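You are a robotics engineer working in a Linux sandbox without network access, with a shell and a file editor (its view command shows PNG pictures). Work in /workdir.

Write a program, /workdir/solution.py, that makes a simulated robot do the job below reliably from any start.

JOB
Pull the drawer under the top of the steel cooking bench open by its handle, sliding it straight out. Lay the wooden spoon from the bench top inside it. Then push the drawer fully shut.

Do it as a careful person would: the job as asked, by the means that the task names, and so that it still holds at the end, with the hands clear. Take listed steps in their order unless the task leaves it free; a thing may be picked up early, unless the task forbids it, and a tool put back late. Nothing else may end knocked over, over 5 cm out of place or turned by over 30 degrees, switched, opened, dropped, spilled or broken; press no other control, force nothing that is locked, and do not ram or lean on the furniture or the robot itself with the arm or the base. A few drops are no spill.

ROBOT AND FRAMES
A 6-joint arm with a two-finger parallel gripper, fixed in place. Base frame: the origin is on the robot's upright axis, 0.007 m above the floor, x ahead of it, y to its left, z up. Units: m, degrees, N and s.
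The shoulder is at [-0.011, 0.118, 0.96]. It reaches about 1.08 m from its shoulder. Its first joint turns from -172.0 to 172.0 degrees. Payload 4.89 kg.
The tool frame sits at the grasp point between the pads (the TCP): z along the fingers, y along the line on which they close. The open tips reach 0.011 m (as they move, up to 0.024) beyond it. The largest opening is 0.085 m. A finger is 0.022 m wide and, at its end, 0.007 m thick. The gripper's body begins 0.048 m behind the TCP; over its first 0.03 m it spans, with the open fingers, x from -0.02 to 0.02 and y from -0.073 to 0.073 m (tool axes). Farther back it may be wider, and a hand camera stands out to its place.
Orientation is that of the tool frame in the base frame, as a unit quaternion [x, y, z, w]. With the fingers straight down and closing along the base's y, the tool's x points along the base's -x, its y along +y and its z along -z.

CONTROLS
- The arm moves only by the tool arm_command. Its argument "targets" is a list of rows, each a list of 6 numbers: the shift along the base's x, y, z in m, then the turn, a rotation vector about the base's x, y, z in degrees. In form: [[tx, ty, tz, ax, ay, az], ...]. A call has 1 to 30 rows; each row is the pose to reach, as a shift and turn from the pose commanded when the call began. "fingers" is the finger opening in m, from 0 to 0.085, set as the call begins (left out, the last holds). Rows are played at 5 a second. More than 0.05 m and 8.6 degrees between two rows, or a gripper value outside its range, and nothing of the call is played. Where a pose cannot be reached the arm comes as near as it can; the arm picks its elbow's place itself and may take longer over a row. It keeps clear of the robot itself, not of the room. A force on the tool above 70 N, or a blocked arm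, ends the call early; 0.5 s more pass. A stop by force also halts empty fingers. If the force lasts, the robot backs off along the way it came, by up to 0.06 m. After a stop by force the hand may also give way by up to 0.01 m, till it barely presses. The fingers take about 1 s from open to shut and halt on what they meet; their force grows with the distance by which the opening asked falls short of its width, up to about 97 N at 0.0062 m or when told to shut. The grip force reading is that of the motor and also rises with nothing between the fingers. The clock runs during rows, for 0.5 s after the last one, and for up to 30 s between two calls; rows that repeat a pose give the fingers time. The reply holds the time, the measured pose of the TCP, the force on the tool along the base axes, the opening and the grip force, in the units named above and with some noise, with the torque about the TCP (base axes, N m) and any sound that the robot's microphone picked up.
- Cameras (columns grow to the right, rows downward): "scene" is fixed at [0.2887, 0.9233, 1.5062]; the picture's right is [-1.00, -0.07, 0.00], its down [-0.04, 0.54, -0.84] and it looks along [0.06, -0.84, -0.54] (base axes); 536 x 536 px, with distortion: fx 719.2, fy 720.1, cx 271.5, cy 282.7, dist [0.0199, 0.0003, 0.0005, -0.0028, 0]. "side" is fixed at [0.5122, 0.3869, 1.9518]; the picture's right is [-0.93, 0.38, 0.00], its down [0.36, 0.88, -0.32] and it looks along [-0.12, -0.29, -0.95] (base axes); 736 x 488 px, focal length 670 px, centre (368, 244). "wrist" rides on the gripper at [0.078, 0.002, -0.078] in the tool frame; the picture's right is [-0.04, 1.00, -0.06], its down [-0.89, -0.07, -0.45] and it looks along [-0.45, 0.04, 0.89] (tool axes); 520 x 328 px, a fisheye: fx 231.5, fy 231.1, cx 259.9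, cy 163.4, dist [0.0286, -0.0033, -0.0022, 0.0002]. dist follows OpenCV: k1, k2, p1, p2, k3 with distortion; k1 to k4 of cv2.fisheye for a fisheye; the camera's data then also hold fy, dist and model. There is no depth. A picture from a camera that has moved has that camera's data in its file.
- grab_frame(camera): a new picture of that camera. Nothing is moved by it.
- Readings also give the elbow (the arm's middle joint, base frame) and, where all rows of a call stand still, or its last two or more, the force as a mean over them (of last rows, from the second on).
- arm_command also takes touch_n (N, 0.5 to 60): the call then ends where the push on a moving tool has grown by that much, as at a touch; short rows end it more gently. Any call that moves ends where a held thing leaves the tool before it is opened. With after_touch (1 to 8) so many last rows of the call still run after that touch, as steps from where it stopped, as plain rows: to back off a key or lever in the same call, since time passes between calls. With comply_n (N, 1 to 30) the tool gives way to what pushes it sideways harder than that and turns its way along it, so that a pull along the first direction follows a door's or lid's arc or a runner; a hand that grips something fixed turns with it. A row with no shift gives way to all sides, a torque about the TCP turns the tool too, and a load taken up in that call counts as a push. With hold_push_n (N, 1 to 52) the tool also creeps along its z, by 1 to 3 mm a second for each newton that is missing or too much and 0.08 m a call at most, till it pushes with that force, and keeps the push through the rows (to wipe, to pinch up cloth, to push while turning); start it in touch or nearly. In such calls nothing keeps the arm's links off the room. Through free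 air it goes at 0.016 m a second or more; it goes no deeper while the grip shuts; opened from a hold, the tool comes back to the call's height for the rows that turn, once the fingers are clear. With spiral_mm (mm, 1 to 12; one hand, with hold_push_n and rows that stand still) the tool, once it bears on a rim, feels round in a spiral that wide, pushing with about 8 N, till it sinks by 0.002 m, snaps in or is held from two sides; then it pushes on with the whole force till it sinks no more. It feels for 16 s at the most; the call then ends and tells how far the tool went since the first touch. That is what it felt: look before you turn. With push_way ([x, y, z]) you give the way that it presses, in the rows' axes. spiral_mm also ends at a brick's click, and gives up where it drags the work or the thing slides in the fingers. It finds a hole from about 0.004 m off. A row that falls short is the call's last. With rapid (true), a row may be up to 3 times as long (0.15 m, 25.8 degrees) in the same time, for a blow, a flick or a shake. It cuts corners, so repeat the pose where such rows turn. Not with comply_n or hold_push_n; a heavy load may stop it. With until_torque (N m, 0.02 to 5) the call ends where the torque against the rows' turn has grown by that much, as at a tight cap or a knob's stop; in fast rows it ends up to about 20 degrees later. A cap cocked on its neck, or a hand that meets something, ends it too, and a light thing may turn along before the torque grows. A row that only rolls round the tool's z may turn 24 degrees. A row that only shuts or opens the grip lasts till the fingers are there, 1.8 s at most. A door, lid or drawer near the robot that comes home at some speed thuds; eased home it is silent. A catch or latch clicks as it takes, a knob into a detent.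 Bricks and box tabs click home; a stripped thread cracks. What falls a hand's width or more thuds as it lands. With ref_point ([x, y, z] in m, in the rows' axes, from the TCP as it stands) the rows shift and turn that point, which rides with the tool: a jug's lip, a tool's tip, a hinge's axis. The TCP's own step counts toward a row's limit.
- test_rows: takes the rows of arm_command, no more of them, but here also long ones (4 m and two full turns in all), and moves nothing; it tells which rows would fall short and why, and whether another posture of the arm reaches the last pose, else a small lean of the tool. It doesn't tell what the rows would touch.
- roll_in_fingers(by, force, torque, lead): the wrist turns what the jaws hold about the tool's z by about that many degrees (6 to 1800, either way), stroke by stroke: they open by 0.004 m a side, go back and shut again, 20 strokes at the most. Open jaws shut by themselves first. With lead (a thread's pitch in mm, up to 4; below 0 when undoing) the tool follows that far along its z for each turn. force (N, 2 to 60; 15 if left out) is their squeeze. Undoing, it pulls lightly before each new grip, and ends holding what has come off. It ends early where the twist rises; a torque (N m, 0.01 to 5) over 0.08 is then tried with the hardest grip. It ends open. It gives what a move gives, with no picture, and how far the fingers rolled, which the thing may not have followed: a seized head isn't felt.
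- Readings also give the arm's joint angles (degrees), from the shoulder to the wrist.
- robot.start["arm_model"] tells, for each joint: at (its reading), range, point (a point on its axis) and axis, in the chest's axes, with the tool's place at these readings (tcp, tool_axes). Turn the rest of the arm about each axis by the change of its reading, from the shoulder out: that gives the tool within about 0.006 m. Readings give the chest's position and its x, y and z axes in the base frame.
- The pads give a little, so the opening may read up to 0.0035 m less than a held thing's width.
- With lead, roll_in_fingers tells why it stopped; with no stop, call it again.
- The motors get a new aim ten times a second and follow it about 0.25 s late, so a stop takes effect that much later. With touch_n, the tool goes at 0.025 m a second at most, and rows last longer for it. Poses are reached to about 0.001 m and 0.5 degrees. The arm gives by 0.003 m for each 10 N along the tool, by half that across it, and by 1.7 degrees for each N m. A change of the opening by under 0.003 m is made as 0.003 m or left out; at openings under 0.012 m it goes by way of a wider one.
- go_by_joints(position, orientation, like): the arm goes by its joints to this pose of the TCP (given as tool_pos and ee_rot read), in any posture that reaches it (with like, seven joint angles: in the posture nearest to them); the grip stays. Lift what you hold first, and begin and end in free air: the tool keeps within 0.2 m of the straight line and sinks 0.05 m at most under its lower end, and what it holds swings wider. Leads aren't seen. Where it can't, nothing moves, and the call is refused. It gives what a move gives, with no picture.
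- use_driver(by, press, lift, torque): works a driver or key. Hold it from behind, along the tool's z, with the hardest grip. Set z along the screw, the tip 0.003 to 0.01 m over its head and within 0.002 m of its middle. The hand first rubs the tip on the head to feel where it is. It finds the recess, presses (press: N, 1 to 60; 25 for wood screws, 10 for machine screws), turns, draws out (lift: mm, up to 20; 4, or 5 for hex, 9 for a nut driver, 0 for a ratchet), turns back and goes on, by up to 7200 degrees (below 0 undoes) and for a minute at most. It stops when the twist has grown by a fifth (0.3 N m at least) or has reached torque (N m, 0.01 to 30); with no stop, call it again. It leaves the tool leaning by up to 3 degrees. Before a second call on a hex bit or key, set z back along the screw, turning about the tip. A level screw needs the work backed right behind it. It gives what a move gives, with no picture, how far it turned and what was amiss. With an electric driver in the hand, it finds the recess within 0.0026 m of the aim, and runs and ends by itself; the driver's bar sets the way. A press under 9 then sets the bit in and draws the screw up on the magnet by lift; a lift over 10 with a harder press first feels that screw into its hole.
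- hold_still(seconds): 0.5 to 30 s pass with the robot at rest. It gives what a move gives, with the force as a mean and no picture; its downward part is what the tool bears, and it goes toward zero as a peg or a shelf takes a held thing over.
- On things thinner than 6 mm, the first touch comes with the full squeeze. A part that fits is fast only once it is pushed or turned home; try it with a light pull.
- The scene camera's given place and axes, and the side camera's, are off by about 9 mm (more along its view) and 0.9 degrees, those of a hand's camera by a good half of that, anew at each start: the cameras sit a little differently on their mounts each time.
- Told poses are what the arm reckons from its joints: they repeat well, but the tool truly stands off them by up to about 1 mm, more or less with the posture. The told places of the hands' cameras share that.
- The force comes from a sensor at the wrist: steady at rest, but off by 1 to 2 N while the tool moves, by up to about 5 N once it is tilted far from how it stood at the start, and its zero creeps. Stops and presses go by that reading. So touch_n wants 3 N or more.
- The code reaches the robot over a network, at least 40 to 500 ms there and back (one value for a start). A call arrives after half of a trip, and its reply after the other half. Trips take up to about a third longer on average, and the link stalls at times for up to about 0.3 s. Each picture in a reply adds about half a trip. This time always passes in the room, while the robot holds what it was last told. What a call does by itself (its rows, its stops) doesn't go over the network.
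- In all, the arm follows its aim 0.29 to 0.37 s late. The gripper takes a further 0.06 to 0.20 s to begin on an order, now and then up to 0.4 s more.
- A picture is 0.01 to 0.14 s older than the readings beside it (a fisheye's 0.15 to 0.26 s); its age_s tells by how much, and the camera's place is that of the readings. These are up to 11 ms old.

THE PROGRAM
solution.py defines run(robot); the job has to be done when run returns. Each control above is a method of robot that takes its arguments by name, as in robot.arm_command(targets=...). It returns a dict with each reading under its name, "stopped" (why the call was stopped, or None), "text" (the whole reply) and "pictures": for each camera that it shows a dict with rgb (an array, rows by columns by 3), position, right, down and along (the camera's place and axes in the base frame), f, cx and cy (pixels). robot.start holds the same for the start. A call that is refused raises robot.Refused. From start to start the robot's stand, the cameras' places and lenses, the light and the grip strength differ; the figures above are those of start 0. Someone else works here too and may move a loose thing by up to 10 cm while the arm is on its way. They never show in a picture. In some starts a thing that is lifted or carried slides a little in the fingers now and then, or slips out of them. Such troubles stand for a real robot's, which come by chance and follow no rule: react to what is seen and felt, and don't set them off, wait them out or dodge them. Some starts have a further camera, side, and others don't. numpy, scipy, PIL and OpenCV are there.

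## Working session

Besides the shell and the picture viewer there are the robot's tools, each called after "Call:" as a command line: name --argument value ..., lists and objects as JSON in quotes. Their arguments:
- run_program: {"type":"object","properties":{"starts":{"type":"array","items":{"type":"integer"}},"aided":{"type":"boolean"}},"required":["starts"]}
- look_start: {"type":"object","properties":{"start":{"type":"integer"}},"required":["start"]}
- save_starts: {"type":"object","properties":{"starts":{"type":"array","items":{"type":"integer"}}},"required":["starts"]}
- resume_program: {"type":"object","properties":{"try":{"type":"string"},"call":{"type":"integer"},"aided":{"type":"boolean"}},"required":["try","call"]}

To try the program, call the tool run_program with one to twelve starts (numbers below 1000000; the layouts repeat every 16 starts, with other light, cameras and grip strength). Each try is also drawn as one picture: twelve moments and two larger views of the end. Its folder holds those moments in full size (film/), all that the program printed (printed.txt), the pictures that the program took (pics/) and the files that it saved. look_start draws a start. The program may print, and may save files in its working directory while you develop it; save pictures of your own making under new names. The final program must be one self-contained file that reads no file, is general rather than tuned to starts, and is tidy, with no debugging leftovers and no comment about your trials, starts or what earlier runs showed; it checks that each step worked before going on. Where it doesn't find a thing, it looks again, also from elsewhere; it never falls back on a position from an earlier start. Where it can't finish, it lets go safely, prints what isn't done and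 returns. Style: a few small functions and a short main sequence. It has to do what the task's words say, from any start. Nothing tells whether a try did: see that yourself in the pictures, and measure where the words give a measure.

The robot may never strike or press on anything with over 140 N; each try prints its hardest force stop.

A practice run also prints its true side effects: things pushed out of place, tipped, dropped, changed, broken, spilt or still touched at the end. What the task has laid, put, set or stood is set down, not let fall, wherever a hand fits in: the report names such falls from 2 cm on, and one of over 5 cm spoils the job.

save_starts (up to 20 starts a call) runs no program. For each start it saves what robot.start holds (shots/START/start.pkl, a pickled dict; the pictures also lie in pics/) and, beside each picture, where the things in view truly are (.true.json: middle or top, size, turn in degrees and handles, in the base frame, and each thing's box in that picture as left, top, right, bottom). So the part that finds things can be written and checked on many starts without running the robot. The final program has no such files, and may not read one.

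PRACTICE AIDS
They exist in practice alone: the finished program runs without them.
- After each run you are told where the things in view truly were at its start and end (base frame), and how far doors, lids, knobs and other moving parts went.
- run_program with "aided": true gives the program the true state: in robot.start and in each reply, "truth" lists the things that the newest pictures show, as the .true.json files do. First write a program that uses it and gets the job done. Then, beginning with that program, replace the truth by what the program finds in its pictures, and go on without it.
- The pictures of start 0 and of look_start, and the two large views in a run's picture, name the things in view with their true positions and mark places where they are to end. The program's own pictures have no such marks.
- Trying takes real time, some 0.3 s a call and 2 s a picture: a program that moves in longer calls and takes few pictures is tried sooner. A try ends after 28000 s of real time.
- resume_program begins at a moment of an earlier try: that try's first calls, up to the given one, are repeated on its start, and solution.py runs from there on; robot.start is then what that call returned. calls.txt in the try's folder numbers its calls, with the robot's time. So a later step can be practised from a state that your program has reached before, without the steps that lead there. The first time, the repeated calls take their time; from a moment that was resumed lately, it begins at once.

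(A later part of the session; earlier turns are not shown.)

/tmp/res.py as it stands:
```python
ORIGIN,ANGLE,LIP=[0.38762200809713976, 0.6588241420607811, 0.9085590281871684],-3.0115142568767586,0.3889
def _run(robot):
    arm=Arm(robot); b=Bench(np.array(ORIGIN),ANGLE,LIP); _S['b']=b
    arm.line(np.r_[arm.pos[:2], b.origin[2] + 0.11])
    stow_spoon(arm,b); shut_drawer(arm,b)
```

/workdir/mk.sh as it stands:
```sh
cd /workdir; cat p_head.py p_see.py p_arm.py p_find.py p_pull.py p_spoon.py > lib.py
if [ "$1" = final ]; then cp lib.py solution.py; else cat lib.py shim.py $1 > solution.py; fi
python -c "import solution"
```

```bash
cd /workdir && cat p_spoon.py shim.py res.py mkres.py sm.py
```

```text
# ---------------------------------------------------------------- the spoon

def in_drawer(bench, point, rear=-0.15):
    """Whether a point lies within the drawer's walls, and no farther back than rear."""
    out, side, up = bench.local(point)
    return (rear < out < bench.lip - HANDLE_DEPTH - FRONT_THICK
            and abs(side) < INSIDE_HALF and up < -FLOOR_DROP / 2)


def locate_spoon(arm, bench):
    """Look for the spoon on the bench top and on the open drawer's floor."""
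    best = Spoon(0.0, None, None)
    for out, side in ((0.1, 0.05), (0.22, 0.0), (0.36, 0.0), (0.0, 0.15)):
        view = arm.look_from(bench.at(out, side, 0.24), bench.out)
        on_top = match_spoon(view, bench.at(-0.15, 0, SPOON_RISE), 0.25)
        inside = match_spoon(view, bench.at(0.12, 0, SPOON_RISE - FLOOR_DROP), 0.15)
        if on_top.score > best.score and bench.local(on_top.centre)[0] < 0.02:
            best = on_top
        if inside.score > best.score and in_drawer(bench, inside.centre):
            best = inside
        if best.score > 0.8:
            break
    if best.score < 0.65:
        raise Failed("the spoon is seen neither on the bench nor in the drawer")
    return best


def grip_spot(spoon, along):
    """The spot under the stem, so far from the spoon's middle, on the surface where it lies."""
    return spoon.centre + along * heading(spoon.angle) - SPOON_RISE * UP


def free_grips(bench, spoon):
    """The places along the stem, best first, where the hand has room."""
    hand = HAND_OUTLINE @ [heading(spoon.angle), heading(spoon.angle + np.pi / 2)]
    return [along for along in (0.09, 0.11, 0.06, 0.13, 0.03, 0.0)
            if not in_drawer(bench, spoon.centre)
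            or all(in_drawer(bench, point, 0.0) for point in grip_spot(spoon, along) + hand)]


def stem_offset(arm):
    """How far the stem lies from midway between the fingers, or None if it is not between them."""
    view, cell = arm.look(), 0.0005
    across = steps(0.05, cell)
    strip = (arm.pos + HALF_FINGER * arm.axes[:, 0] + across[:, None] * arm.axes[:, 1]
             + steps(0.005, 0.001)[:, None, None] * arm.axes[:, 2])
    light = view.sample(view.light, strip - 0.008 * arm.axes[:, 2]).mean(0)
    dark = np.clip(light.min() + 0.6 - light, 0, None)
    across = across - across[0] - np.convolve(dark, dark).argmax() * cell / 2
    between = np.abs(across) < arm.gap / 2
    warm = view.sample(view.warm, strip + 0.018 * arm.axes[:, 2]).mean(0)[between]
    warm -= np.median(warm)
    stem = across[between][warm > max(warm.max() / 2, 0.08)]
    return stem.mean() if 0.4 * STEM < cell * len(stem) < 1.8 * STEM else None


def straddle_stem(arm, bench, spoon):
    """Set the open fingers down astride the stem. Gives how far along it, or None if it is gone."""
    stem = heading(spoon.angle)
    view = arm.look_from(np.r_[(spoon.centre + 0.08 * stem)[:2], bench.origin[2] + 0.11], stem)
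    spoon = match_spoon(view, spoon.centre, 0.1)
    grips = [along for along in free_grips(bench, spoon) if view.sample(
        view.cloth, patch(grip_spot(spoon, along), spoon.angle, 0.025, 0.025, 0.002)).mean() < 0.15]
    if spoon.score < 0.65 or not grips:
        return None
    spot = grip_spot(spoon, grips[0])
    axes = arm.hanging(spot + 0.04 * UP, heading(spoon.angle))
    down = spot + tip_drop(axes) * UP
    arm.move(np.r_[spot[:2], bench.origin[2] + tip_drop(axes) + 0.03], axes, 0.1, fingers=0.045)
    if arm.feel(down + 0.005 * UP, speed=0.025):
        return None
    arm.fingers(0.045)
    aside = stem_offset(arm)
    if aside is None:
        return None
    arm.move(arm.pos + aside * arm.axes[:, 1])
    arm.fingers(STEM + 0.011)
    arm.feel(down - 0.007 * UP, 3, 0.005)
    arm.move(arm.pos + 0.0006 * UP)
    return grips[0]


def pinch_and_tip(arm, along):
    """Shut the fingers while tipping the bowl up about the stem's end, then lift.

    A bowl that bears on a cloth while the stem is squeezed digs in and drags the cloth along.
    """
    pos, axes = arm.pos, arm.axes
    end = pos - tip_drop(axes) * UP + (SPOON_HALF - along) * heading(bearing(axes[:, 0]))
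    poses = [(end + pitched(axes, degrees) @ axes.T @ (pos - end) + 0.00015 * degrees * UP,
              pitched(axes, degrees)) for degrees in (1, 2, 3, 4.5, 6.5)]
    arm.play([offset(pose, (pos, axes)) for pose in poses], fingers=0.0)
    if holds_spoon(arm):
        arm.line(pos + 0.018 * UP, pitched(axes, 3), 0.05)


def holds_spoon(arm):
    return 0.5 * STEM < arm.gap < 1.6 * STEM


def lay_spoon(arm, bench, along):
    """Carry the spoon low to the open drawer and set it down slantwise. False if it slips out."""
    now = bearing(arm.axes[:, 0])
    angle = max(bench.angle + np.radians([55, -55, 125, -125]), key=lambda a: np.cos(a - now))
    axes = Rotation.from_euler("z", angle - now).as_matrix() @ pitched(arm.axes, -2)
    middle = (bench.lip - HANDLE_DEPTH - FRONT_THICK) / 2
    down = bench.at(middle, 0, tip_drop(axes) - FLOOR_DROP) + (along - 0.02) * heading(angle)
    over = np.r_[down[:2], arm.pos[2]]
    for pose in ((arm.pos + 0.25 * (over - arm.pos), arm.axes), (over, axes), (down + 0.05 * UP, axes)):
        if holds_spoon(arm) and not arm.line(*pose, 0.1) and holds_spoon(arm):
            raise Failed(f"the arm was stopped on the way into the drawer ({arm.stopped})")
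    for force in (5, 15):
        if holds_spoon(arm) and arm.pos[2] > down[2] + 0.012:
            arm.feel(down - 0.015 * UP, force)
    if not holds_spoon(arm):
        return False
    if not arm.stopped or arm.pos[2] > down[2] + 0.02:
        raise Failed("the drawer's floor was not felt under the spoon")
    arm.fingers(0.035)
    return True


def stow_spoon(arm, bench):
    """Bring the spoon into the drawer. If it falls in, take it up again and lay it properly."""
    laid = False
    for tries_left in range(6, -1, -1):
        spoon = locate_spoon(arm, bench)
        if in_drawer(bench, spoon.centre) and (laid or not tries_left or not free_grips(bench, spoon)):
            if not laid:
                print("The spoon fell into the drawer and could not be taken up again.")
            return
        along = straddle_stem(arm, bench, spoon) if tries_left else None
        if along is not None:
            pinch_and_tip(arm, along)
            laid = lay_spoon(arm, bench, along)
        arm.line(np.r_[arm.pos[:2], bench.origin[2] + 0.11])
    raise Failed("the spoon could not be brought into the drawer")


# ---------------------------------------------------------------- the job

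def let_go(arm):
    """Set down what the hand carries, open it and draw it back."""
    if holds_spoon(arm):
        arm.feel(arm.pos - 0.25 * UP, speed=0.02)
    arm.fingers(min(arm.gap + 0.016, 0.085))
    arm.feel(arm.pos - 0.05 * arm.axes[:, 2], 15, 0.025)
    arm.feel(np.r_[arm.pos[:2], max(arm.pos[2], WORKTOP + 0.15)], 15, 0.025)


def run(robot):
    arm = Arm(robot)
    job = [(open_drawer, "pull the drawer open"), (stow_spoon, "lay the spoon in it"),
           (shut_drawer, "push the drawer shut")]
    try:
        bench = find_bench(arm)
        while job:
            job[0][0](arm, bench)
            job.pop(0)
        print("Done: the spoon lies in the drawer, and the drawer is shut.")
    except (Failed, robot.Refused) as reason:
        print(f"Stopped: {reason}. Not done: {', '.join(words for _, words in job)}.")
        let_go(arm)


import sys, pickle, time
np.set_printoptions(suppress=True,linewidth=200,precision=4)
_run=run; _S={}
def _log(*a):
    with open('log.txt','a') as f: print(*a,file=f)
def _fmt(r):
    if isinstance(r,Spoon): return f"Spoon({r.score:.2f} {r.centre} {np.degrees(r.angle):.1f})"
    if isinstance(r,Bench): return f"Bench({r.origin} {np.degrees(r.angle):.1f} {r.lip})"
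    if isinstance(r,(tuple,list)): return ' '.join(_fmt(x) for x in r)
    if isinstance(r,View): return 'V'
    if isinstance(r,(float,np.floating)): return f'{r:.4f}'
    return str(r)
def _wrap(n):
    f=globals()[n]
    def g(*a,**k):
        r=f(*a,**k); _log('==',n,_fmt(r))
        if n=='find_bench': _S['b']=r
        return r
    globals()[n]=g
for _n in 'search_spoon find_facing fit_spoon match_spoon find_edge find_handle find_bench plan_pull draw_handle locate_spoon stem_offset straddle_stem lay_spoon push_drawer cloth_follows'.split():
    if _n in globals(): _wrap(_n)
_note=Arm.note
def _n2(arm,r):
    _note(arm,r); b=_S.get('b') or Bench(np.zeros(3),0)
    extra=[l for l in r['text'].split('\n') if not l.startswith(('time_s','tool_pos','ee_rot','contact_f','wrist_t','finger_gap','gripper_f','joint','elbow','chest','mean force','force_mean'))]
    f=sys._getframe(1); st=[]
    while f and f.f_code.co_name!='run': st.append(f.f_code.co_name); f=f.f_back
    st=[x for x in st if x not in('g','play','line')][:2]
    T={t['name']:t for t in r.get('truth',[])}; sp=T.get('wooden spoon')
    if sp and any('lay_spoon' in x or 'pinch' in x for x in st): extra.insert(0,f"HAND {np.round((np.array(sp['handles'][0])-arm.pos)@arm.axes*1000)} t{sp.get('tilt')}")
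    _log(r['time_s'],'<'.join(st),b.local(arm.pos),'F',np.round(b.local(arm.force+b.origin),1),'gap',arm.gap,np.round(arm.joints[[0,1,3,4,5,6]]).astype(int),*[e[:150] for e in extra])
Arm.note=_n2
_look=Arm.look
def _l2(arm,camera='wrist'):
    v=_look(arm,camera); _S.setdefault('V',[]).append((sys._getframe(1).f_code.co_name+'<'+sys._getframe(2).f_code.co_name,camera,v.picture,arm.pos,arm.axes,arm.gap)); return v
Arm.look=_l2
class _Spy:
    def __init__(s,r): s._r=r
    def __getattr__(s,n): return getattr(s._r,n)
    def grab_frame(s,camera):
        r=s._r.grab_frame(camera=camera); T={t['name']:t for t in r.get('truth',[])}; b=_S.get('b'); o=''
        sp,c=T.get('wooden spoon'),T.get('dish cloth')
        if c: _S.setdefault('c0',c)
        if sp: _S.setdefault('s0',sp)
        if b and sp: o+=f" spoon {b.local(np.array(sp['centre']))} yaw {(sp['yaw']-_S['s0']['yaw']+180)%360-180} tilt {sp.get('tilt')}"
        if b and c: o+=f" cloth {np.linalg.norm(np.subtract(c['centre'],_S['c0']['centre']))*1000:.0f}/{(c['top_z']-b.origin[2])*1000:.0f}"
        if o: _log('TRUE',o)
        return r
def run(robot):
    robot=_Spy(robot)
    try: _run(robot)
    finally:
        b=_S.get('b'); pickle.dump((b and (b.origin,b.angle),_S.get('V')),open('looks.pkl','wb'))
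def _run(robot):
    arm=Arm(robot); b=Bench(np.array(ORIGIN),ANGLE,LIP); _S['b']=b
    arm.line(np.r_[arm.pos[:2], b.origin[2] + 0.11])
    stow_spoon(arm,b); shut_drawer(arm,b)
import sys,pickle,re,os
d=sys.argv[1]; B,_=pickle.load(open(f'runs/{d}/looks.pkl','rb')); lip=re.findall(r'find_handle \S+ (\S+)',open(f'runs/{d}/log.txt').read())[1]
open('/tmp/res.py','w').write(f"ORIGIN,ANGLE,LIP={B[0].tolist()},{B[1]},{lip}\n"+open(sys.argv[2]).read()); os.system('sh mk.sh /tmp/res.py')
import glob,re,sys,os
n=sys.argv[1] if len(sys.argv)>1 else sorted(os.listdir('runs'))[-1][:3]
for d in sorted(glob.glob(f'runs/{n}_*')):
    L=open(d+'/log.txt').read(); g=lambda p: re.findall(p,L)
    f=lambda xs: ','.join(f'{float(x):.2f}'[1:] for x in xs)
    print(d.split('start')[1],'e',f(g(r'find_edge (\S+)')),'h',f(g(r'find_handle (\S+)')),'lip',g(r'find_handle \S+ (\S+)')[-1:][0][:5],'loc',f(g(r'locate_spoon Spoon\((\S+)')),'off',','.join(x if x=='None' else f'{float(x)*1000:.0f}' for x in g(r'== stem_offset (\S+)')),
      ''.join(x[0][0]+x[1][0]+' ' for x in g(r'== (grip_handle|straddle_stem|lay_spoon) (\w+)')),'gap',','.join(g(r'pinch_and_tip.*gap 0.0(\d+)')[1::2]),'cloth',g(r'cloth (\S+)')[-1:],'push',g(r'feel<push_drawer \[ ?(\S+)')[-1:],g(r'heard: (\w+)'),g(r'leant on something, up to (\d+)'),set(x[:40] for x in g(r'stopped in row \d+: (?!the force on the tool changed)(.*)')) or '')
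```

Call:
resume_program --try "017_start136" --call 58 --aided true

```text
start 136: the program ran to its end; ended at 245 s after 38 calls; force stops 0; side effects: none; picture: runs/018_start136/film.png
truly, at the start (base frame, m): cooking bench drawer middle [0.546, 0.668, 0.77], slid to 0.0 (shut 0.0, open 0.495); wooden spoon middle [0.543, 0.587, 0.918], turned 7.0 degrees
truly, at the end (base frame, m): cooking bench drawer middle [0.546, 0.668, 0.77], slid to -0.0 (shut 0.0, open 0.495); wooden spoon middle [0.59, 0.665, 0.737], turned -47.0 degrees; right hot plate heat dial middle [0.546, 0.935, 0.953], turned to 210.0 degrees (shut 210.0, open 0.0)
truly, parts that move: cooking bench drawer slides from 0 (shut) to 495 (open) mm: 0 at the start, 0 to 360.2 on the way, -0 at the end; right hot plate heat dial turns from 210 (shut) to 0 (open) degrees: 210 at the start, 210 to 210 on the way, 210 at the end; left hot plate heat dial turns from 210 (shut) to 0 (open) degrees: 210 at the start, 210 to 210 on the way, 210 at the end
```

```bash
cd /workdir && cut -c1-190 runs/018_start136/log.txt | head -70; sed -i 's/grip_handle|//' sm.py; sh mk.sh
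```

```text
147.9 __init__<_run [0.2095 0.6777 1.0183] F [ 0.2 -1.1 -0.2] gap 0.0 [ 67  28  73 101  91 106]
149.1 _run [ 0.1741 -0.0419  0.1099] F [-0.   1.2 -0.2] gap 0.0 [ 67  28  73 101  91 106]
153.5 swing<look_from [0.1003 0.0498 0.2403] F [ 0.2  1.2 -0.6] gap 0.0852 [56 18 67 86 90 49]
154.7 swing<look_from [0.0997 0.0504 0.2403] F [-0.1  0.5 -0.8] gap 0.0852 [56 19 67 86 90 49]
TRUE  spoon [ 0.0716  0.0338 -0.1716] yaw 0.0 tilt 0
== fit_spoon Spoon(0.60 [0.2504 0.6382 0.9176] 142.2)
== match_spoon Spoon(0.60 [0.2504 0.6382 0.9176] 142.2)
== fit_spoon Spoon(0.88 [0.3242 0.6226 0.7396] 142.4)
== match_spoon Spoon(0.88 [0.3242 0.6226 0.7396] 142.4)
== locate_spoon Spoon(0.88 [0.3242 0.6226 0.7396] 142.4)
159.7 swing<look_from [ 0.1252 -0.0292  0.1088] F [-0.3  0.7 -0.3] gap 0.0852 [ 62  28  72 101  90 100]
160.9 swing<look_from [ 0.1233 -0.0287  0.11  ] F [-0.   0.7 -0.3] gap 0.0852 [ 62  29  72 101  90 100]
TRUE  spoon [ 0.0716  0.0338 -0.1716] yaw 0.0 tilt 0
== fit_spoon Spoon(0.89 [0.3273 0.6209 0.7396] 142.5)
== match_spoon Spoon(0.89 [0.3273 0.6209 0.7396] 142.5)
163.4 move<straddle_stem [ 0.129  -0.0343  0.0549] F [-0.5  0.8 -0.8] gap 0.0452 [ 63  31  77 108  90 100]
170.4 feel<straddle_stem [ 0.1282 -0.034  -0.0943] F [-0.3  0.6  0. ] gap 0.0452 [ 63  40  86 126  90 100]
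173.6 feel<straddle_stem [ 0.1283 -0.0332 -0.149 ] F [-0.8  0.5  0.1] gap 0.0452 [ 63  44  88 132  90 100]
175.6 fingers<straddle_stem [ 0.1284 -0.0332 -0.1489] F [-0.8  0.7  0.5] gap 0.0452 [ 63  44  88 132  90 100]
TRUE  spoon [ 0.0716  0.0338 -0.1716] yaw 0.0 tilt 0
== stem_offset -0.0045
177.3 move<straddle_stem [ 0.1314 -0.0309 -0.1489] F [-0.2  0.7 -0.2] gap 0.0452 [ 63  44  88 133  90 100]
179.7 fingers<straddle_stem [ 0.1309 -0.0299 -0.1485] F [-0.4  0.9 -0.2] gap 0.0232 [ 63  44  88 133  90 100]
182.8 feel<straddle_stem [ 0.1294 -0.0325 -0.1561] F [0.1 0.5 0.1] gap 0.0232 [ 63  45  88 133  90 100] stopped in row 11: the force on the tool changed by as much as was asked; the commande
184.0 move<straddle_stem [ 0.1294 -0.0326 -0.1561] F [-0.   0.7 -0.3] gap 0.0232 [ 63  45  88 133  90 100]
== straddle_stem 0.0900
186.0 pinch_and_tip<stow_spoon [ 0.1316 -0.0348 -0.1479] F [-0.7  0.5 -0.8] gap 0.012 [ 65  45  85 129  96 103] HAND [-28.  -0.  18.] t8
187.4 pinch_and_tip<stow_spoon [ 0.1294 -0.033  -0.138 ] F [-0.5  0.9 -1.1] gap 0.012 [ 64  44  86 130  93 101] HAND [-28.  -0.  18.] t6
188.8 lay_spoon<stow_spoon [ 0.1493 -0.0383 -0.1385] F [-0.2  0.8 -0.3] gap 0.012 [ 66  44  87 130  93 103] HAND [-28.   0.  18.] t6
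190.6 lay_spoon<stow_spoon [ 0.2091 -0.0576 -0.1379] F [-0.2  0.2 -0.4] gap 0.012 [ 70  43  88 130  91 118] HAND [-28.   0.  18.] t5
192.0 lay_spoon<stow_spoon [ 0.2093 -0.0577 -0.1034] F [-0.3  0.7 -0.7] gap 0.012 [ 70  40  87 126  91 117] HAND [-28.   0.  18.] t5
197.9 feel<lay_spoon [ 0.209  -0.0577 -0.1554] F [-0.6  0.3  0.3] gap 0.012 [ 70  45  88 133  91 117] HAND [-28.  -0.  19.] t5 stopped in row 25: the force on the tool changed by as much as 
200.3 fingers<lay_spoon [ 0.209  -0.0576 -0.1555] F [-0.1  0.5  0.4] gap 0.0348 [ 70  45  88 133  91 117] HAND [-29.  -1.  19.] t0
== lay_spoon True
203.1 stow_spoon<_run [ 0.2092 -0.0569  0.1101] F [-0.5  1.   0. ] gap 0.0348 [ 70  28  73 101  91 117]
208.1 swing<look_from [0.0995 0.0498 0.2403] F [-0.4  0.2 -0.3] gap 0.0852 [56 19 67 86 90 49]
209.3 swing<look_from [0.1005 0.0499 0.24  ] F [-0.7  1.  -0.4] gap 0.0852 [56 19 67 86 90 49]
TRUE  spoon [ 0.159   0.0153 -0.1716] yaw -9.0 tilt 0
== fit_spoon Spoon(0.55 [0.197  0.651  0.9176] 132.1)
== match_spoon Spoon(0.55 [0.197  0.651  0.9176] 132.1)
== fit_spoon Spoon(0.89 [0.2342 0.632  0.7396] 133.1)
== match_spoon Spoon(0.89 [0.2342 0.632  0.7396] 133.1)
== locate_spoon Spoon(0.89 [0.2342 0.632  0.7396] 133.1)
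216.6 swing<push_drawer [0.4491 0.0403 0.1195] F [-0.5  0.7 -1. ] gap 0.0852 [ 88  11  95 106  90  80]
217.8 swing<push_drawer [0.4486 0.04   0.1206] F [-0.3  0.2 -0.5] gap 0.0852 [ 88  11  95 106  90  80]
219.9 move<push_drawer [ 0.4492  0.04   -0.0424] F [-1.1  0.3 -0.5] gap 0.0 [ 95  23 107 131 107  87]
223.3 feel<push_drawer [ 0.4091  0.0397 -0.0418] F [-0.9  0.5 -0.4] gap 0.0 [ 91  23 108 133 107  83] stopped in row 13: the force on the tool changed by as much as was asked; the commanded 
229.8 push_drawer<shut_drawer [ 0.0926  0.0413 -0.0429] F [11.3  6.7  2.8] gap 0.0 [ 62  29 100 139 104  53]
235.0 feel<push_drawer [ 0.0492  0.0395 -0.0416] F [2.3 1.7 0.4] gap 0.0 [ 58  31  97 138 102  50] heard: click stopped in row 22: the force on the tool changed by as much as was asked; the 
236.4 move<push_drawer [ 0.0887  0.0393 -0.0419] F [-0.8  0.8 -0.3] gap 0.0 [ 61  30 100 140 104  53]
238.8 move<push_drawer [0.1288 0.0392 0.1376] F [-1.2  0.8  0. ] gap 0.0 [ 64  16  90 115 104  56]
== push_drawer None
242.6 swing<look_from [0.0807 0.0504 0.2205] F [-0.3  1.  -0.4] gap 0.0848 [55 20 69 89 90 48]
243.8 swing<look_from [0.0807 0.0503 0.2195] F [-0.8  1.3 -0.2] gap 0.0848 [55 20 68 88 90 47]
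TRUE  spoon [-0.2015  0.0201 -0.1716] yaw -9.0 tilt 0
== find_handle 0.6348 0.0280 0.0000
```

View /workdir/runs/018_start136/film.png

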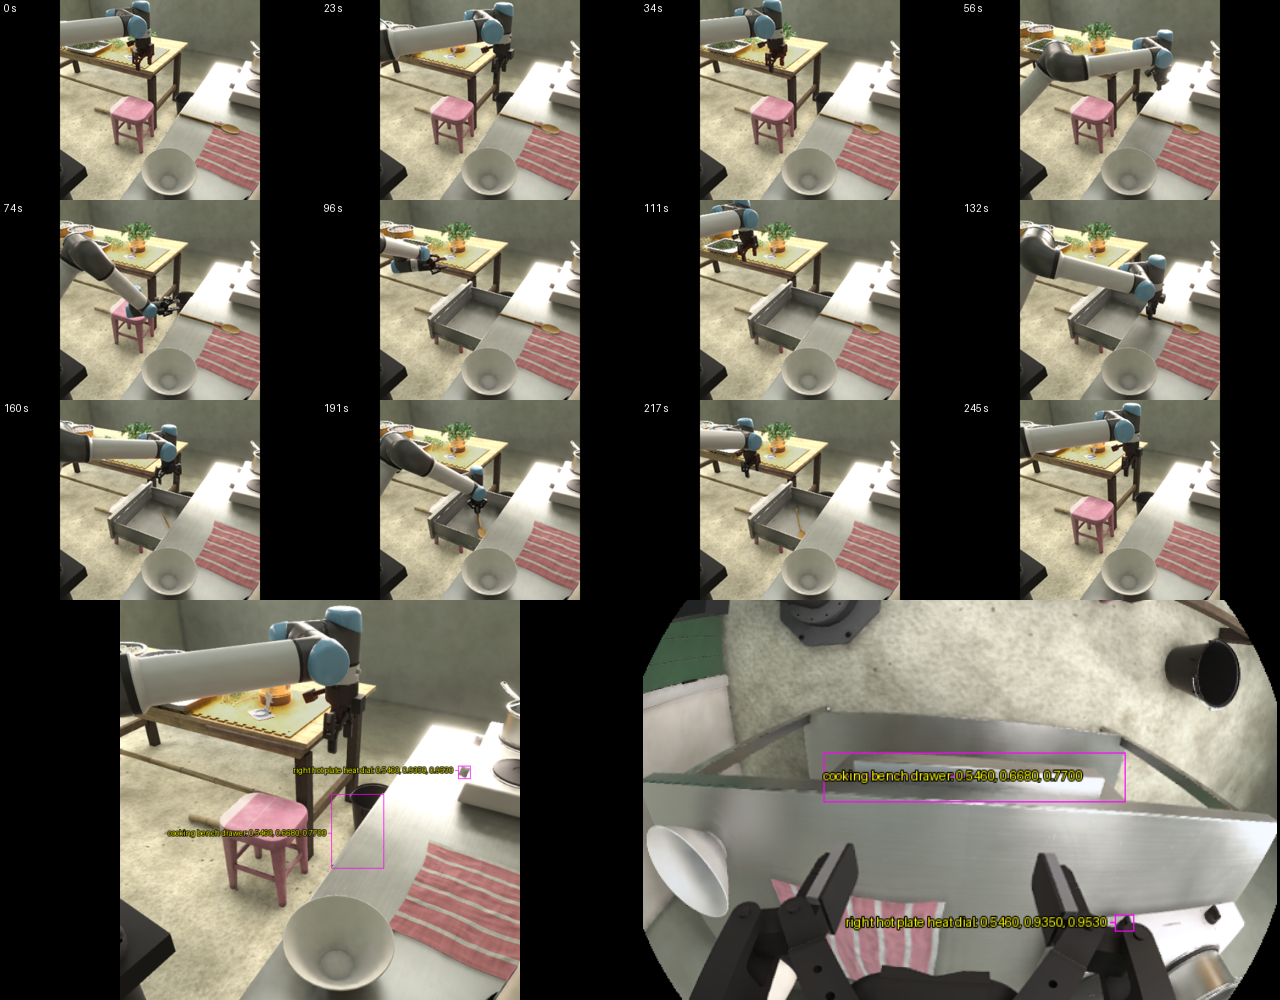

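Call:
run_program --starts '[127,131,132,136,137,135,138,139,140,141,142,146]' --aided true

```text
start 127: the program ran to its end; ended at 182 s after 79 calls; force stops 0; side effects: none; picture: runs/019_start127/film.png
truly, at the start (base frame, m): cooking bench drawer middle [0.619, -0.499, 0.768], slid to 0.0485 (shut 0.0, open 0.495); wooden spoon middle [0.543, -0.544, 0.916], turned -83.0 degrees; noodle bowl middle [0.1, -0.607, 0.953], turned -93.0 degrees; dish cloth middle [0.445, -0.738, 0.908], its own corners [[0.584, -0.566, 0.908], [0.284, -0.598, 0.909], [0.311, -0.901, 0.908], [0.612, -0.868, 0.908]], 100% lying open
truly, at the end (base frame, m): cooking bench drawer middle [0.624, -0.548, 0.768], slid to -0.0 (shut 0.0, open 0.495); wooden spoon middle [0.622, -0.593, 0.734], turned -138.0 degrees; right hot plate heat dial middle [0.891, -0.547, 0.951], turned to 210.0 degrees (shut 210.0, open 0.0)
truly, parts that move: cooking bench drawer slides from 0 (shut) to 495 (open) mm: 48.5 at the start, -0 to 373.2 on the way, -0 at the end; right hot plate heat dial turns from 210 (shut) to 0 (open) degrees: 210 at the start, 210 to 210 on the way, 210 at the end; left hot plate heat dial turns from 210 (shut) to 0 (open) degrees: 210 at the start, 210 to 210 on the way, 210 at the end
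Done: the spoon lies in the drawer, and the drawer is shut.

start 131: the program ran to its end; ended at 192 s after 79 calls; force stops 0; side effects: none; picture: runs/019_start131/film.png
truly, at the start (base frame, m): cooking bench drawer middle [0.481, -0.629, 0.753], slid to 0.0 (shut 0.0, open 0.495); wooden spoon middle [0.402, -0.607, 0.901], turned -97.0 degrees; right hot plate heat dial middle [0.74, -0.692, 0.936], turned to 210.0 degrees (shut 210.0, open 0.0)
truly, at the end (base frame, m): cooking bench drawer middle [0.481, -0.629, 0.753], slid to -0.0 (shut 0.0, open 0.495); wooden spoon middle [0.468, -0.654, 0.719], turned -151.0 degrees
truly, parts that move: cooking bench drawer slides from 0 (shut) to 495 (open) mm: 0 at the start, 0 to 349.5 on the way, -0 at the end; right hot plate heat dial turns from 210 (shut) to 0 (open) degrees: 210 at the start, 210 to 210 on the way, 210 at the end; left hot plate heat dial turns from 210 (shut) to 0 (open) degrees: 210 at the start, 210 to 210 on the way, 210 at the end
Done: the spoon lies in the drawer, and the drawer is shut.

start 132: the program ran to its end; ended at 232 s after 97 calls; force stops 0; side effects: none; picture: runs/019_start132/film.png
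truly, at the start (base frame, m): cooking bench drawer middle [0.522, -0.535, 0.766], slid to 0.0 (shut 0.0, open 0.495); wooden spoon middle [0.442, -0.516, 0.914], turned -95.0 degrees; noodle bowl middle [0.04, -0.553, 0.951], turned -107.0 degrees; dish cloth middle [0.308, -0.687, 0.907], its own corners [[0.478, -0.545, 0.907], [0.178, -0.518, 0.908], [0.145, -0.82, 0.907], [0.446, -0.846, 0.907]], 100% lying open; kettle switch middle [0.001, -0.685, 0.944], turned to 0.0 degrees (shut 0.0, open 14.0); kettle lid middle [0.045, -0.786, 1.121], turned to -0.0 degrees (shut 0.0, open 82.0)
truly, at the end (base frame, m): cooking bench drawer middle [0.522, -0.535, 0.766], slid to -0.0 (shut 0.0, open 0.495); wooden spoon middle [0.495, -0.577, 0.733], turned -149.0 degrees
truly, parts that move: cooking bench drawer slides from 0 (shut) to 495 (open) mm: 0 at the start, 0 to 365 on the way, -0 at the end; kettle switch turns from 0 (shut) to 14 (open) degrees: 0 at the start, 0 to 0 on the way, 0 at the end; kettle lid turns from 0 (shut) to 82 (open) degrees: -0 at the start, -0 to -0 on the way, -0 at the end; right hot plate heat dial turns from 210 (shut) to 0 (open) degrees: 210 at the start, 210 to 210 on the way, 210 at the end; left hot plate heat dial turns from 210 (shut) to 0 (open) degrees: 210 at the start, 210 to 210 on the way, 210 at the end
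Done: the spoon lies in the drawer, and the drawer is shut.

start 136: the program ran to its end; ended at 210 s after 79 calls; force stops 0; side effects: none; picture: runs/019_start136/film.png
truly, at the start (base frame, m): cooking bench drawer middle [0.546, 0.668, 0.77], slid to 0.0 (shut 0.0, open 0.495); wooden spoon middle [0.543, 0.587, 0.918], turned 7.0 degrees
truly, at the end (base frame, m): cooking bench drawer middle [0.546, 0.668, 0.77], slid to -0.0 (shut 0.0, open 0.495); wooden spoon middle [0.595, 0.656, 0.737], turned -47.0 degrees; right hot plate heat dial middle [0.546, 0.935, 0.953], turned to 210.0 degrees (shut 210.0, open 0.0)
truly, parts that move: cooking bench drawer slides from 0 (shut) to 495 (open) mm: 0 at the start, 0 to 363.4 on the way, -0 at the end; right hot plate heat dial turns from 210 (shut) to 0 (open) degrees: 210 at the start, 210 to 210 on the way, 210 at the end; left hot plate heat dial turns from 210 (shut) to 0 (open) degrees: 210 at the start, 210 to 210 on the way, 210 at the end
Done: the spoon lies in the drawer, and the drawer is shut.

start 137: the program ran to its end; ended at 198 s after 79 calls; force stops 0; side effects: none; picture: runs/019_start137/film.png
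truly, at the start (base frame, m): cooking bench drawer middle [0.839, -0.003, 0.759], slid to 0.0363 (shut 0.0, open 0.495); wooden spoon middle [0.798, -0.075, 0.907], turned -46.0 degrees; noodle bowl middle [0.487, -0.343, 0.939], turned -94.0 degrees; dish cloth middle [0.836, -0.289, 0.899], its own corners [[0.843, -0.068, 0.9], [0.623, -0.274, 0.901], [0.826, -0.5, 0.9], [1.047, -0.292, 0.9]], 100% lying open
truly, at the end (base frame, m): cooking bench drawer middle [0.864, -0.029, 0.759], slid to -0.0 (shut 0.0, open 0.495); wooden spoon middle [0.886, -0.088, 0.726], turned -100.0 degrees
truly, parts that move: cooking bench drawer slides from 0 (shut) to 495 (open) mm: 36.3 at the start, -0 to 371.9 on the way, -0 at the end; right hot plate heat dial turns from 210 (shut) to 0 (open) degrees: 210 at the start, 210 to 210 on the way, 210 at the end; left hot plate heat dial turns from 210 (shut) to 0 (open) degrees: 210 at the start, 210 to 210 on the way, 210 at the end
Done: the spoon lies in the drawer, and the drawer is shut.

start 135: the program ran to its end; ended at 201 s after 80 calls; force stops 0; side effects: dish cloth was pushed out of place; picture: runs/019_start135/film.png
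truly, at the start (base frame, m): cooking bench drawer middle [0.883, -0.44, 0.758], slid to 0.0394 (shut 0.0, open 0.495); wooden spoon middle [0.839, -0.512, 0.906], turned -50.0 degrees
truly, at the end (base frame, m): cooking bench drawer middle [0.908, -0.47, 0.758], slid to -0.0 (shut 0.0, open 0.495); wooden spoon middle [0.918, -0.522, 0.725], turned -104.0 degrees; dish cloth middle [0.78, -0.58, 0.898], its own corners [[0.689, -0.416, 0.854], [0.593, -0.683, 0.9], [0.887, -0.761, 0.899], [0.958, -0.467, 0.899]], 100% lying open
truly, parts that move: cooking bench drawer slides from 0 (shut) to 495 (open) mm: 39.4 at the start, -0 to 374.2 on the way, -0 at the end; right hot plate heat dial turns from 210 (shut) to 0 (open) degrees: 210 at the start, 210 to 210 on the way, 210 at the end
Done: the spoon lies in the drawer, and the drawer is shut.

start 138: the program ran to its end; ended at 216 s after 80 calls; force stops 0; side effects: none; picture: runs/019_start138/film.png
truly, at the start (base frame, m): cooking bench drawer middle [0.061, -0.746, 0.762], slid to 0.0 (shut 0.0, open 0.495); wooden spoon middle [0.008, -0.683, 0.91], turned -131.0 degrees
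truly, at the end (base frame, m): cooking bench drawer middle [0.061, -0.746, 0.762], slid to -0.0 (shut 0.0, open 0.495); wooden spoon middle [0.038, -0.784, 0.728], turned -77.0 degrees
truly, parts that move: cooking bench drawer slides from 0 (shut) to 495 (open) mm: 0 at the start, 0 to 371 on the way, -0 at the end; right hot plate heat dial turns from 210 (shut) to 0 (open) degrees: 210 at the start, 210 to 210 on the way, 210 at the end; left hot plate heat dial turns from 210 (shut) to 0 (open) degrees: 210 at the start, 210 to 210 on the way, 210 at the end
Done: the spoon lies in the drawer, and the drawer is shut.

start 139: the program ran to its end; ended at 190 s after 80 calls; force stops 0; side effects: none; picture: runs/019_start139/film.png
truly, at the start (base frame, m): cooking bench drawer middle [0.644, -0.535, 0.754], slid to 0.0958 (shut 0.0, open 0.495); wooden spoon middle [0.556, -0.61, 0.902], turned -96.0 degrees; noodle bowl middle [0.096, -0.604, 0.935], turned -127.0 degrees; kettle switch middle [0.111, -0.771, 0.932], turned to 0.0 degrees (shut 0.0, open 14.0); kettle lid middle [0.153, -0.873, 1.108], turned to -0.0 degrees (shut 0.0, open 82.0)
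truly, at the end (base frame, m): cooking bench drawer middle [0.635, -0.63, 0.754], slid to -0.0 (shut 0.0, open 0.495); wooden spoon middle [0.629, -0.653, 0.72], turned -150.0 degrees
truly, parts that move: cooking bench drawer slides from 0 (shut) to 495 (open) mm: 95.8 at the start, -0 to 364.5 on the way, -0 at the end; kettle switch turns from 0 (shut) to 14 (open) degrees: 0 at the start, 0 to 0 on the way, 0 at the end; kettle lid turns from 0 (shut) to 82 (open) degrees: -0 at the start, -0 to -0 on the way, -0 at the end; right hot plate heat dial turns from 210 (shut) to 0 (open) degrees: 210 at the start, 210 to 210 on the way, 210 at the end; left hot plate heat dial turns from 210 (shut) to 0 (open) degrees: 210 at the start, 210 to 210 on the way, 210 at the end
Done: the spoon lies in the drawer, and the drawer is shut.

start 140: the program ran to its end; ended at 192 s after 80 calls; force stops 0; side effects: none; picture: runs/019_start140/film.png
truly, at the start (base frame, m): cooking bench drawer middle [0.74, 0.111, 0.764], slid to 0.0706 (shut 0.0, open 0.495); wooden spoon middle [0.718, 0.014, 0.912], turned -48.0 degrees; cooking bench drawer inside top [0.825, 0.015, 0.723], turned -138.0 degrees
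truly, at the end (base frame, m): cooking bench drawer middle [0.787, 0.059, 0.764], slid to -0.0 (shut 0.0, open 0.495); wooden spoon middle [0.809, 0.025, 0.731], turned -103.0 degrees; right hot plate heat dial middle [1.005, 0.212, 0.947], turned to 210.0 degrees (shut 210.0, open 0.0)
truly, parts that move: cooking bench drawer slides from 0 (shut) to 495 (open) mm: 70.6 at the start, -0 to 364.6 on the way, -0 at the end; right hot plate heat dial turns from 210 (shut) to 0 (open) degrees: 210 at the start, 210 to 210 on the way, 210 at the end; left hot plate heat dial turns from 210 (shut) to 0 (open) degrees: 210 at the start, 210 to 210 on the way, 210 at the end
Done: the spoon lies in the drawer, and the drawer is shut.

start 141: the program ran to its end; ended at 185 s after 79 calls; force stops 0; side effects: none; picture: runs/019_start141/film.png
truly, at the start (base frame, m): cooking bench drawer middle [0.943, -0.031, 0.758], slid to 0.0 (shut 0.0, open 0.495); wooden spoon middle [0.875, -0.076, 0.906], turned -48.0 degrees; noodle bowl middle [0.598, -0.414, 0.943], turned -43.0 degrees
truly, at the end (base frame, m): cooking bench drawer middle [0.943, -0.031, 0.758], slid to -0.0 (shut 0.0, open 0.495); wooden spoon middle [0.978, -0.053, 0.724], turned 7.0 degrees
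truly, parts that move: cooking bench drawer slides from 0 (shut) to 495 (open) mm: 0 at the start, 0 to 357.3 on the way, -0 at the end; right hot plate heat dial turns from 210 (shut) to 0 (open) degrees: 210 at the start, 210 to 210 on the way, 210 at the end; left hot plate heat dial turns from 210 (shut) to 0 (open) degrees: 210 at the start, 210 to 210 on the way, 210 at the end
Done: the spoon lies in the drawer, and the drawer is shut.

start 142: the program ran to its end; ended at 202 s after 79 calls; force stops 0; side effects: none; picture: runs/019_start142/film.png
truly, at the start (base frame, m): cooking bench drawer middle [0.642, -0.537, 0.756], slid to 0.0693 (shut 0.0, open 0.495); wooden spoon middle [0.556, -0.585, 0.904], turned -96.0 degrees
truly, at the end (base frame, m): cooking bench drawer middle [0.635, -0.606, 0.756], slid to -0.0 (shut 0.0, open 0.495); wooden spoon middle [0.602, -0.648, 0.722], turned -151.0 degrees
truly, parts that move: cooking bench drawer slides from 0 (shut) to 495 (open) mm: 69.3 at the start, -0 to 369.6 on the way, -0 at the end; right hot plate heat dial turns from 210 (shut) to 0 (open) degrees: 210 at the start, 210 to 210 on the way, 210 at the end; left hot plate heat dial turns from 210 (shut) to 0 (open) degrees: 210 at the start, 210 to 210 on the way, 210 at the end
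Done: the spoon lies in the drawer, and the drawer is shut.

start 146: the program ran to its end; ended at 202 s after 80 calls; force stops 0; side effects: none; picture: runs/019_start146/film.png
truly, at the start (base frame, m): cooking bench drawer middle [0.699, -0.551, 0.765], slid to 0.0928 (shut 0.0, open 0.495); wooden spoon middle [0.613, -0.625, 0.913], turned -94.0 degrees; cooking bench drawer inside top [0.69, -0.679, 0.723], turned 176.0 degrees; noodle bowl middle [0.182, -0.677, 0.948], turned -122.0 degrees
truly, at the end (base frame, m): cooking bench drawer middle [0.692, -0.644, 0.765], slid to -0.0 (shut 0.0, open 0.495); wooden spoon middle [0.672, -0.676, 0.731], turned -149.0 degrees; right hot plate heat dial middle [0.954, -0.695, 0.948], turned to 210.0 degrees (shut 210.0, open 0.0)
truly, parts that move: cooking bench drawer slides from 0 (shut) to 495 (open) mm: 92.8 at the start, -0 to 356.6 on the way, -0 at the end; right hot plate heat dial turns from 210 (shut) to 0 (open) degrees: 210 at the start, 210 to 210 on the way, 210 at the end; left hot plate heat dial turns from 210 (shut) to 0 (open) degrees: 210 at the start, 210 to 210 on the way, 210 at the end
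Done: the spoon lies in the drawer, and the drawer is shut.
```

```bash
cd /workdir && python sm.py 019; grep -n -A32 'locate_spoon' runs/019_start135/log.txt | cut -c1-190 | head -50; cat runs/019_start135/calls.txt | sed -n 45,70p | cut -c1-150
```

```text
127 e .82 h .70,.71,.68 lip 0.028 loc .92,.86 off 2 s0 lT  gap 124 cloth ['0/7'] push ['0.0402'] ['click'] [] 
131 e .65 h .41,.80,.65 lip 0.028 loc .92,.89 off 1 s0 lT  gap 125 cloth ['0/7'] push ['0.0424'] ['click'] [] 
132 e .68 h .43,.74,.66 lip 0.028 loc .94,.94,.90 off 1,2 s0 lF s0 lT  gap 124,124 cloth ['0/4'] push ['0.0437'] ['click'] [] {'the held thing left the tool; the comman'}
135 e .79 h .63,.84,.53 lip 0.030 loc .93,.84 off 7 s0 lT  gap 124 cloth ['170/4'] push ['0.0405'] ['click'] [] 
136 e .62 h .39,.82,.66 lip 0.028 loc .93,.89 off -4 s0 lT  gap 124 cloth ['0/7'] push ['0.0481'] ['click'] [] 
137 e .78 h .70,.68,.69 lip 0.028 loc .94,.91 off 1 s0 lT  gap 127 cloth ['0/6'] push ['0.0474'] ['click'] [] 
138 e .64 h .45,.66,.64 lip 0.032 loc .92,.91 off 4 s0 lT  gap 125 cloth ['0/7'] push ['0.0458'] ['click'] [] 
139 e .73 h .66,.76,.63 lip 0.032 loc .88,.89 off 6 s0 lT  gap 124 cloth ['0/6'] push ['0.0421'] ['click'] [] 
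140 e .75 h .69,.65,.68 lip 0.024 loc .93,.88 off 2 s0 lT  gap 125 cloth ['0/7'] push ['0.0481'] ['click'] [] 
141 e .73 h .47,.82,.63 lip 0.030 loc .93,.87 off 1 s0 lT  gap 123 cloth ['0/6'] push ['0.0477'] ['click'] [] 
142 e .85 h .65,.74,.54 lip 0.032 loc .93,.91 off -2 s0 lT  gap 124 cloth ['0/7'] push ['0.0405'] ['click'] [] 
146 e .82 h .72,.74,.55 lip 0.028 loc .91,.90 off 1 s0 lT  gap 124 cloth ['0/6'] push ['0.0404'] ['click'] [] 
62:== locate_spoon Spoon(0.93 [ 0.8278 -0.5112  0.9065] 129.9)
63-121.7 swing<look_from [-0.0659  0.0828  0.11  ] F [-0.6 -0.2  0.4] gap 0.0852 [-41  54  29  84  90   8]
64-122.8 swing<look_from [-0.0664  0.0825  0.1102] F [-0.7 -0.3  0.7] gap 0.0852 [-41  55  29  84  90   9]
65-TRUE  spoon [-0.1539  0.0752  0.0085] yaw 0.0 tilt 3 cloth 0/6
66-== fit_spoon Spoon(0.93 [ 0.8322 -0.5142  0.9065] 130.1)
67-== match_spoon Spoon(0.93 [ 0.8322 -0.5142  0.9065] 130.1)
68-124.8 move<straddle_stem [-0.061   0.0813  0.0543] F [-0.3 -0.3  0.4] gap 0.0452 [-41  53  40  93  90   8]
69-126.7 feel<straddle_stem [-0.0613  0.0811  0.0297] F [-0.5 -0.5  0.4] gap 0.0452 [-41  53  43  97  90   9]
70-128.5 fingers<straddle_stem [-0.0612  0.0812  0.0297] F [-0.7 -0.6  0.4] gap 0.0452 [-41  53  43  97  90   9]
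71-TRUE  spoon [-0.1539  0.0752  0.0085] yaw 0.0 tilt 3 cloth 0/6
72-== stem_offset 0.0067
73-129.9 move<straddle_stem [-0.0612  0.0742  0.0295] F [-0.2 -1.1  0.4] gap 0.0452 [-41  54  42  96  90   9]
74-132.2 fingers<straddle_stem [-0.0612  0.0742  0.0294] F [-0.5 -1.   0.3] gap 0.0232 [-41  54  42  96  90   9]
75-134.5 feel<straddle_stem [-0.0613  0.0772  0.0248] F [ 0.1 -0.1  0.6] gap 0.0232 [-41  54  43  97  90   9] stopped in row 8: the force on the tool changed by as much as was asked; the com
76-135.6 move<straddle_stem [-0.0613  0.0769  0.0248] F [ 0.2 -0.4  0.3] gap 0.0232 [-41  54  43  97  90   9]
77-== straddle_stem 0.0900
78-137.4 pinch_and_tip<stow_spoon [-0.058   0.0765  0.0332] F [-0.3 -0.4 -0.9] gap 0.0124 [-40  49  53 108  91   9] HAND [-33.  -0.  19.] t6
79-138.7 pinch_and_tip<stow_spoon [-0.0609  0.0769  0.0421] F [-0.  -0.6 -0.1] gap 0.0124 [-41  51  47 101  90   9] HAND [-33.  -1.  19.] t4
80-140.4 lay_spoon<stow_spoon [0.0078 0.0439 0.0427] F [-0.5  0.   0.2] gap 0.012 [-38  42  63 108  90  12] HAND [-33.   0.  26.] t7
81-143.6 lay_spoon<stow_spoon [ 0.2165 -0.0571  0.042 ] F [-0.5 -0.7  0.1] gap 0.012 [-24  26  89 115  91  80] HAND [-33.  -0.  25.] t8
82-146.1 lay_spoon<stow_spoon [ 0.2164 -0.0574 -0.1032] F [-0.8  0.   0.1] gap 0.012 [-24  36  96 133  91  80] HAND [-33.  -0.  25.] t8
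83-151.7 feel<lay_spoon [ 0.2153 -0.0577 -0.1533] F [-0.7 -0.4  1.7] gap 0.012 [-24  41  97 139  92  80] HAND [-33.  -0.  22.] t6 stopped in row 25: the force on the tool changed by as much 
84-154.0 fingers<lay_spoon [ 0.2165 -0.0577 -0.1533] F [-0.7 -0.8  0.2] gap 0.0356 [-24  41  98 140  91  80] HAND [-34.  -0.  22.] t0
85-== lay_spoon True
86-156.7 stow_spoon [ 0.2164 -0.0576  0.1102] F [-0.2 -0.4  0.2] gap 0.0356 [-24  22  83 106  91  80]
87-162.1 swing<look_from [0.0999 0.0493 0.2396] F [-0.5 -0.3 -0.5] gap 0.0852 [-36  28  55  83  90  13]
88-163.2 swing<look_from [0.1002 0.0494 0.2399] F [-0.3 -0.4 -0.3] gap 0.0852 [-36  28  56  84  90  13]
89-TRUE  spoon [ 0.1631  0.0193 -0.1725] yaw -54.0 tilt 0 cloth 170/4
90-== fit_spoon Spoon(0.50 [ 0.6639 -0.1973  0.9065] 75.1)
91-== match_spoon Spoon(0.50 [ 0.6639 -0.1973  0.9065] 75.1)
92-== fit_spoon Spoon(0.84 [ 0.6656 -0.2344  0.7285] 75.8)
93-== match_spoon Spoon(0.84 [ 0.6656 -0.2344  0.7285] 75.8)
94:== locate_spoon Spoon(0.84 [ 0.6656 -0.2344  0.7285] 75.8)
95-170.9 swing<push_drawer [0.4183 0.0322 0.145 ] F [-0.5 -0.1 -0.3] gap 0.0852 [-24  -8 112 104  90  25]
96-172.6 swing<push_drawer [0.4634 0.0417 0.1206] F [-1.1 -0.8  0.4] gap 0.0852 [-23 -13 120 107  90  27]
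97-173.7 swing<push_drawer [0.463  0.04   0.1192] F [-1.1  0.4  0.6] gap 0.0852 [-22 -12 120 107  90  27]
98-175.7 move<push_drawer [ 0.4639  0.0395 -0.0417] F [-1.2  0.3  0.2] gap 0.0 [-16   2 144 160  99  32]
99-179.8 feel<push_drawer [ 0.4033  0.0403 -0.0418] F [ 0.6 -0.9  0.3] gap 0.0 [-22   7 138 160  98  27]
100-186.1 push_drawer<shut_drawer [ 0.0865  0.0402 -0.0422] F [-0.9 -0.4 -0.5] gap 0.0 [-35  35  95 146  94  14]
101-191.8 feel<push_drawer [ 0.0405  0.0392 -0.0421] F [ 1.4  0.1 -0.6] gap 0.0 [-36  39  86 142  94  13] heard: click stopped in row 25: the force on the tool changed by as much as was aske
102-193.1 move<push_drawer [ 0.0796  0.0397 -0.0418] F [-0.4 -0.6 -0.7] gap 0.0 [-35  35  94 146  94  14]
103-195.3 move<push_drawer [0.1199 0.0397 0.1382] F [-0.4 -0.   0.3] gap 0.0 [-34  20  89 124  95  15]
104-== push_drawer None
105-199.4 swing<look_from [0.0734 0.0498 0.2204] F [-0.2 -0.4 -0.1] gap 0.0848 [-37  32  53  85  90  12]
106-200.4 swing<look_from [0.072  0.05   0.2201] F [-0.2 -1.  -0.1] gap 0.0848 [-37  32  52  84  90  12]
107-TRUE  spoon [-0.2129  0.0217 -0.1725] yaw -54.0 tilt 0 cloth 170/4
108-== find_handle 0.5303 0.0300 0.0060
45 116.8 s arm_command
46 117.0 s grab_frame
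47 121.7 s arm_command
48 122.8 s arm_command
49 123.0 s grab_frame
50 124.8 s arm_command
51 126.7 s arm_command
52 128.5 s arm_command
53 128.7 s grab_frame
54 129.9 s arm_command
55 132.2 s arm_command
56 134.5 s arm_command
57 135.6 s arm_command
58 137.4 s arm_command
59 138.7 s arm_command
60 140.4 s arm_command
61 143.6 s arm_command
62 146.1 s arm_command
63 151.7 s arm_command
64 154.0 s arm_command
65 156.7 s arm_command
66 162.1 s arm_command
67 163.2 s arm_command
68 163.4 s grab_frame
69 170.9 s arm_command
70 172.6 s arm_command
```

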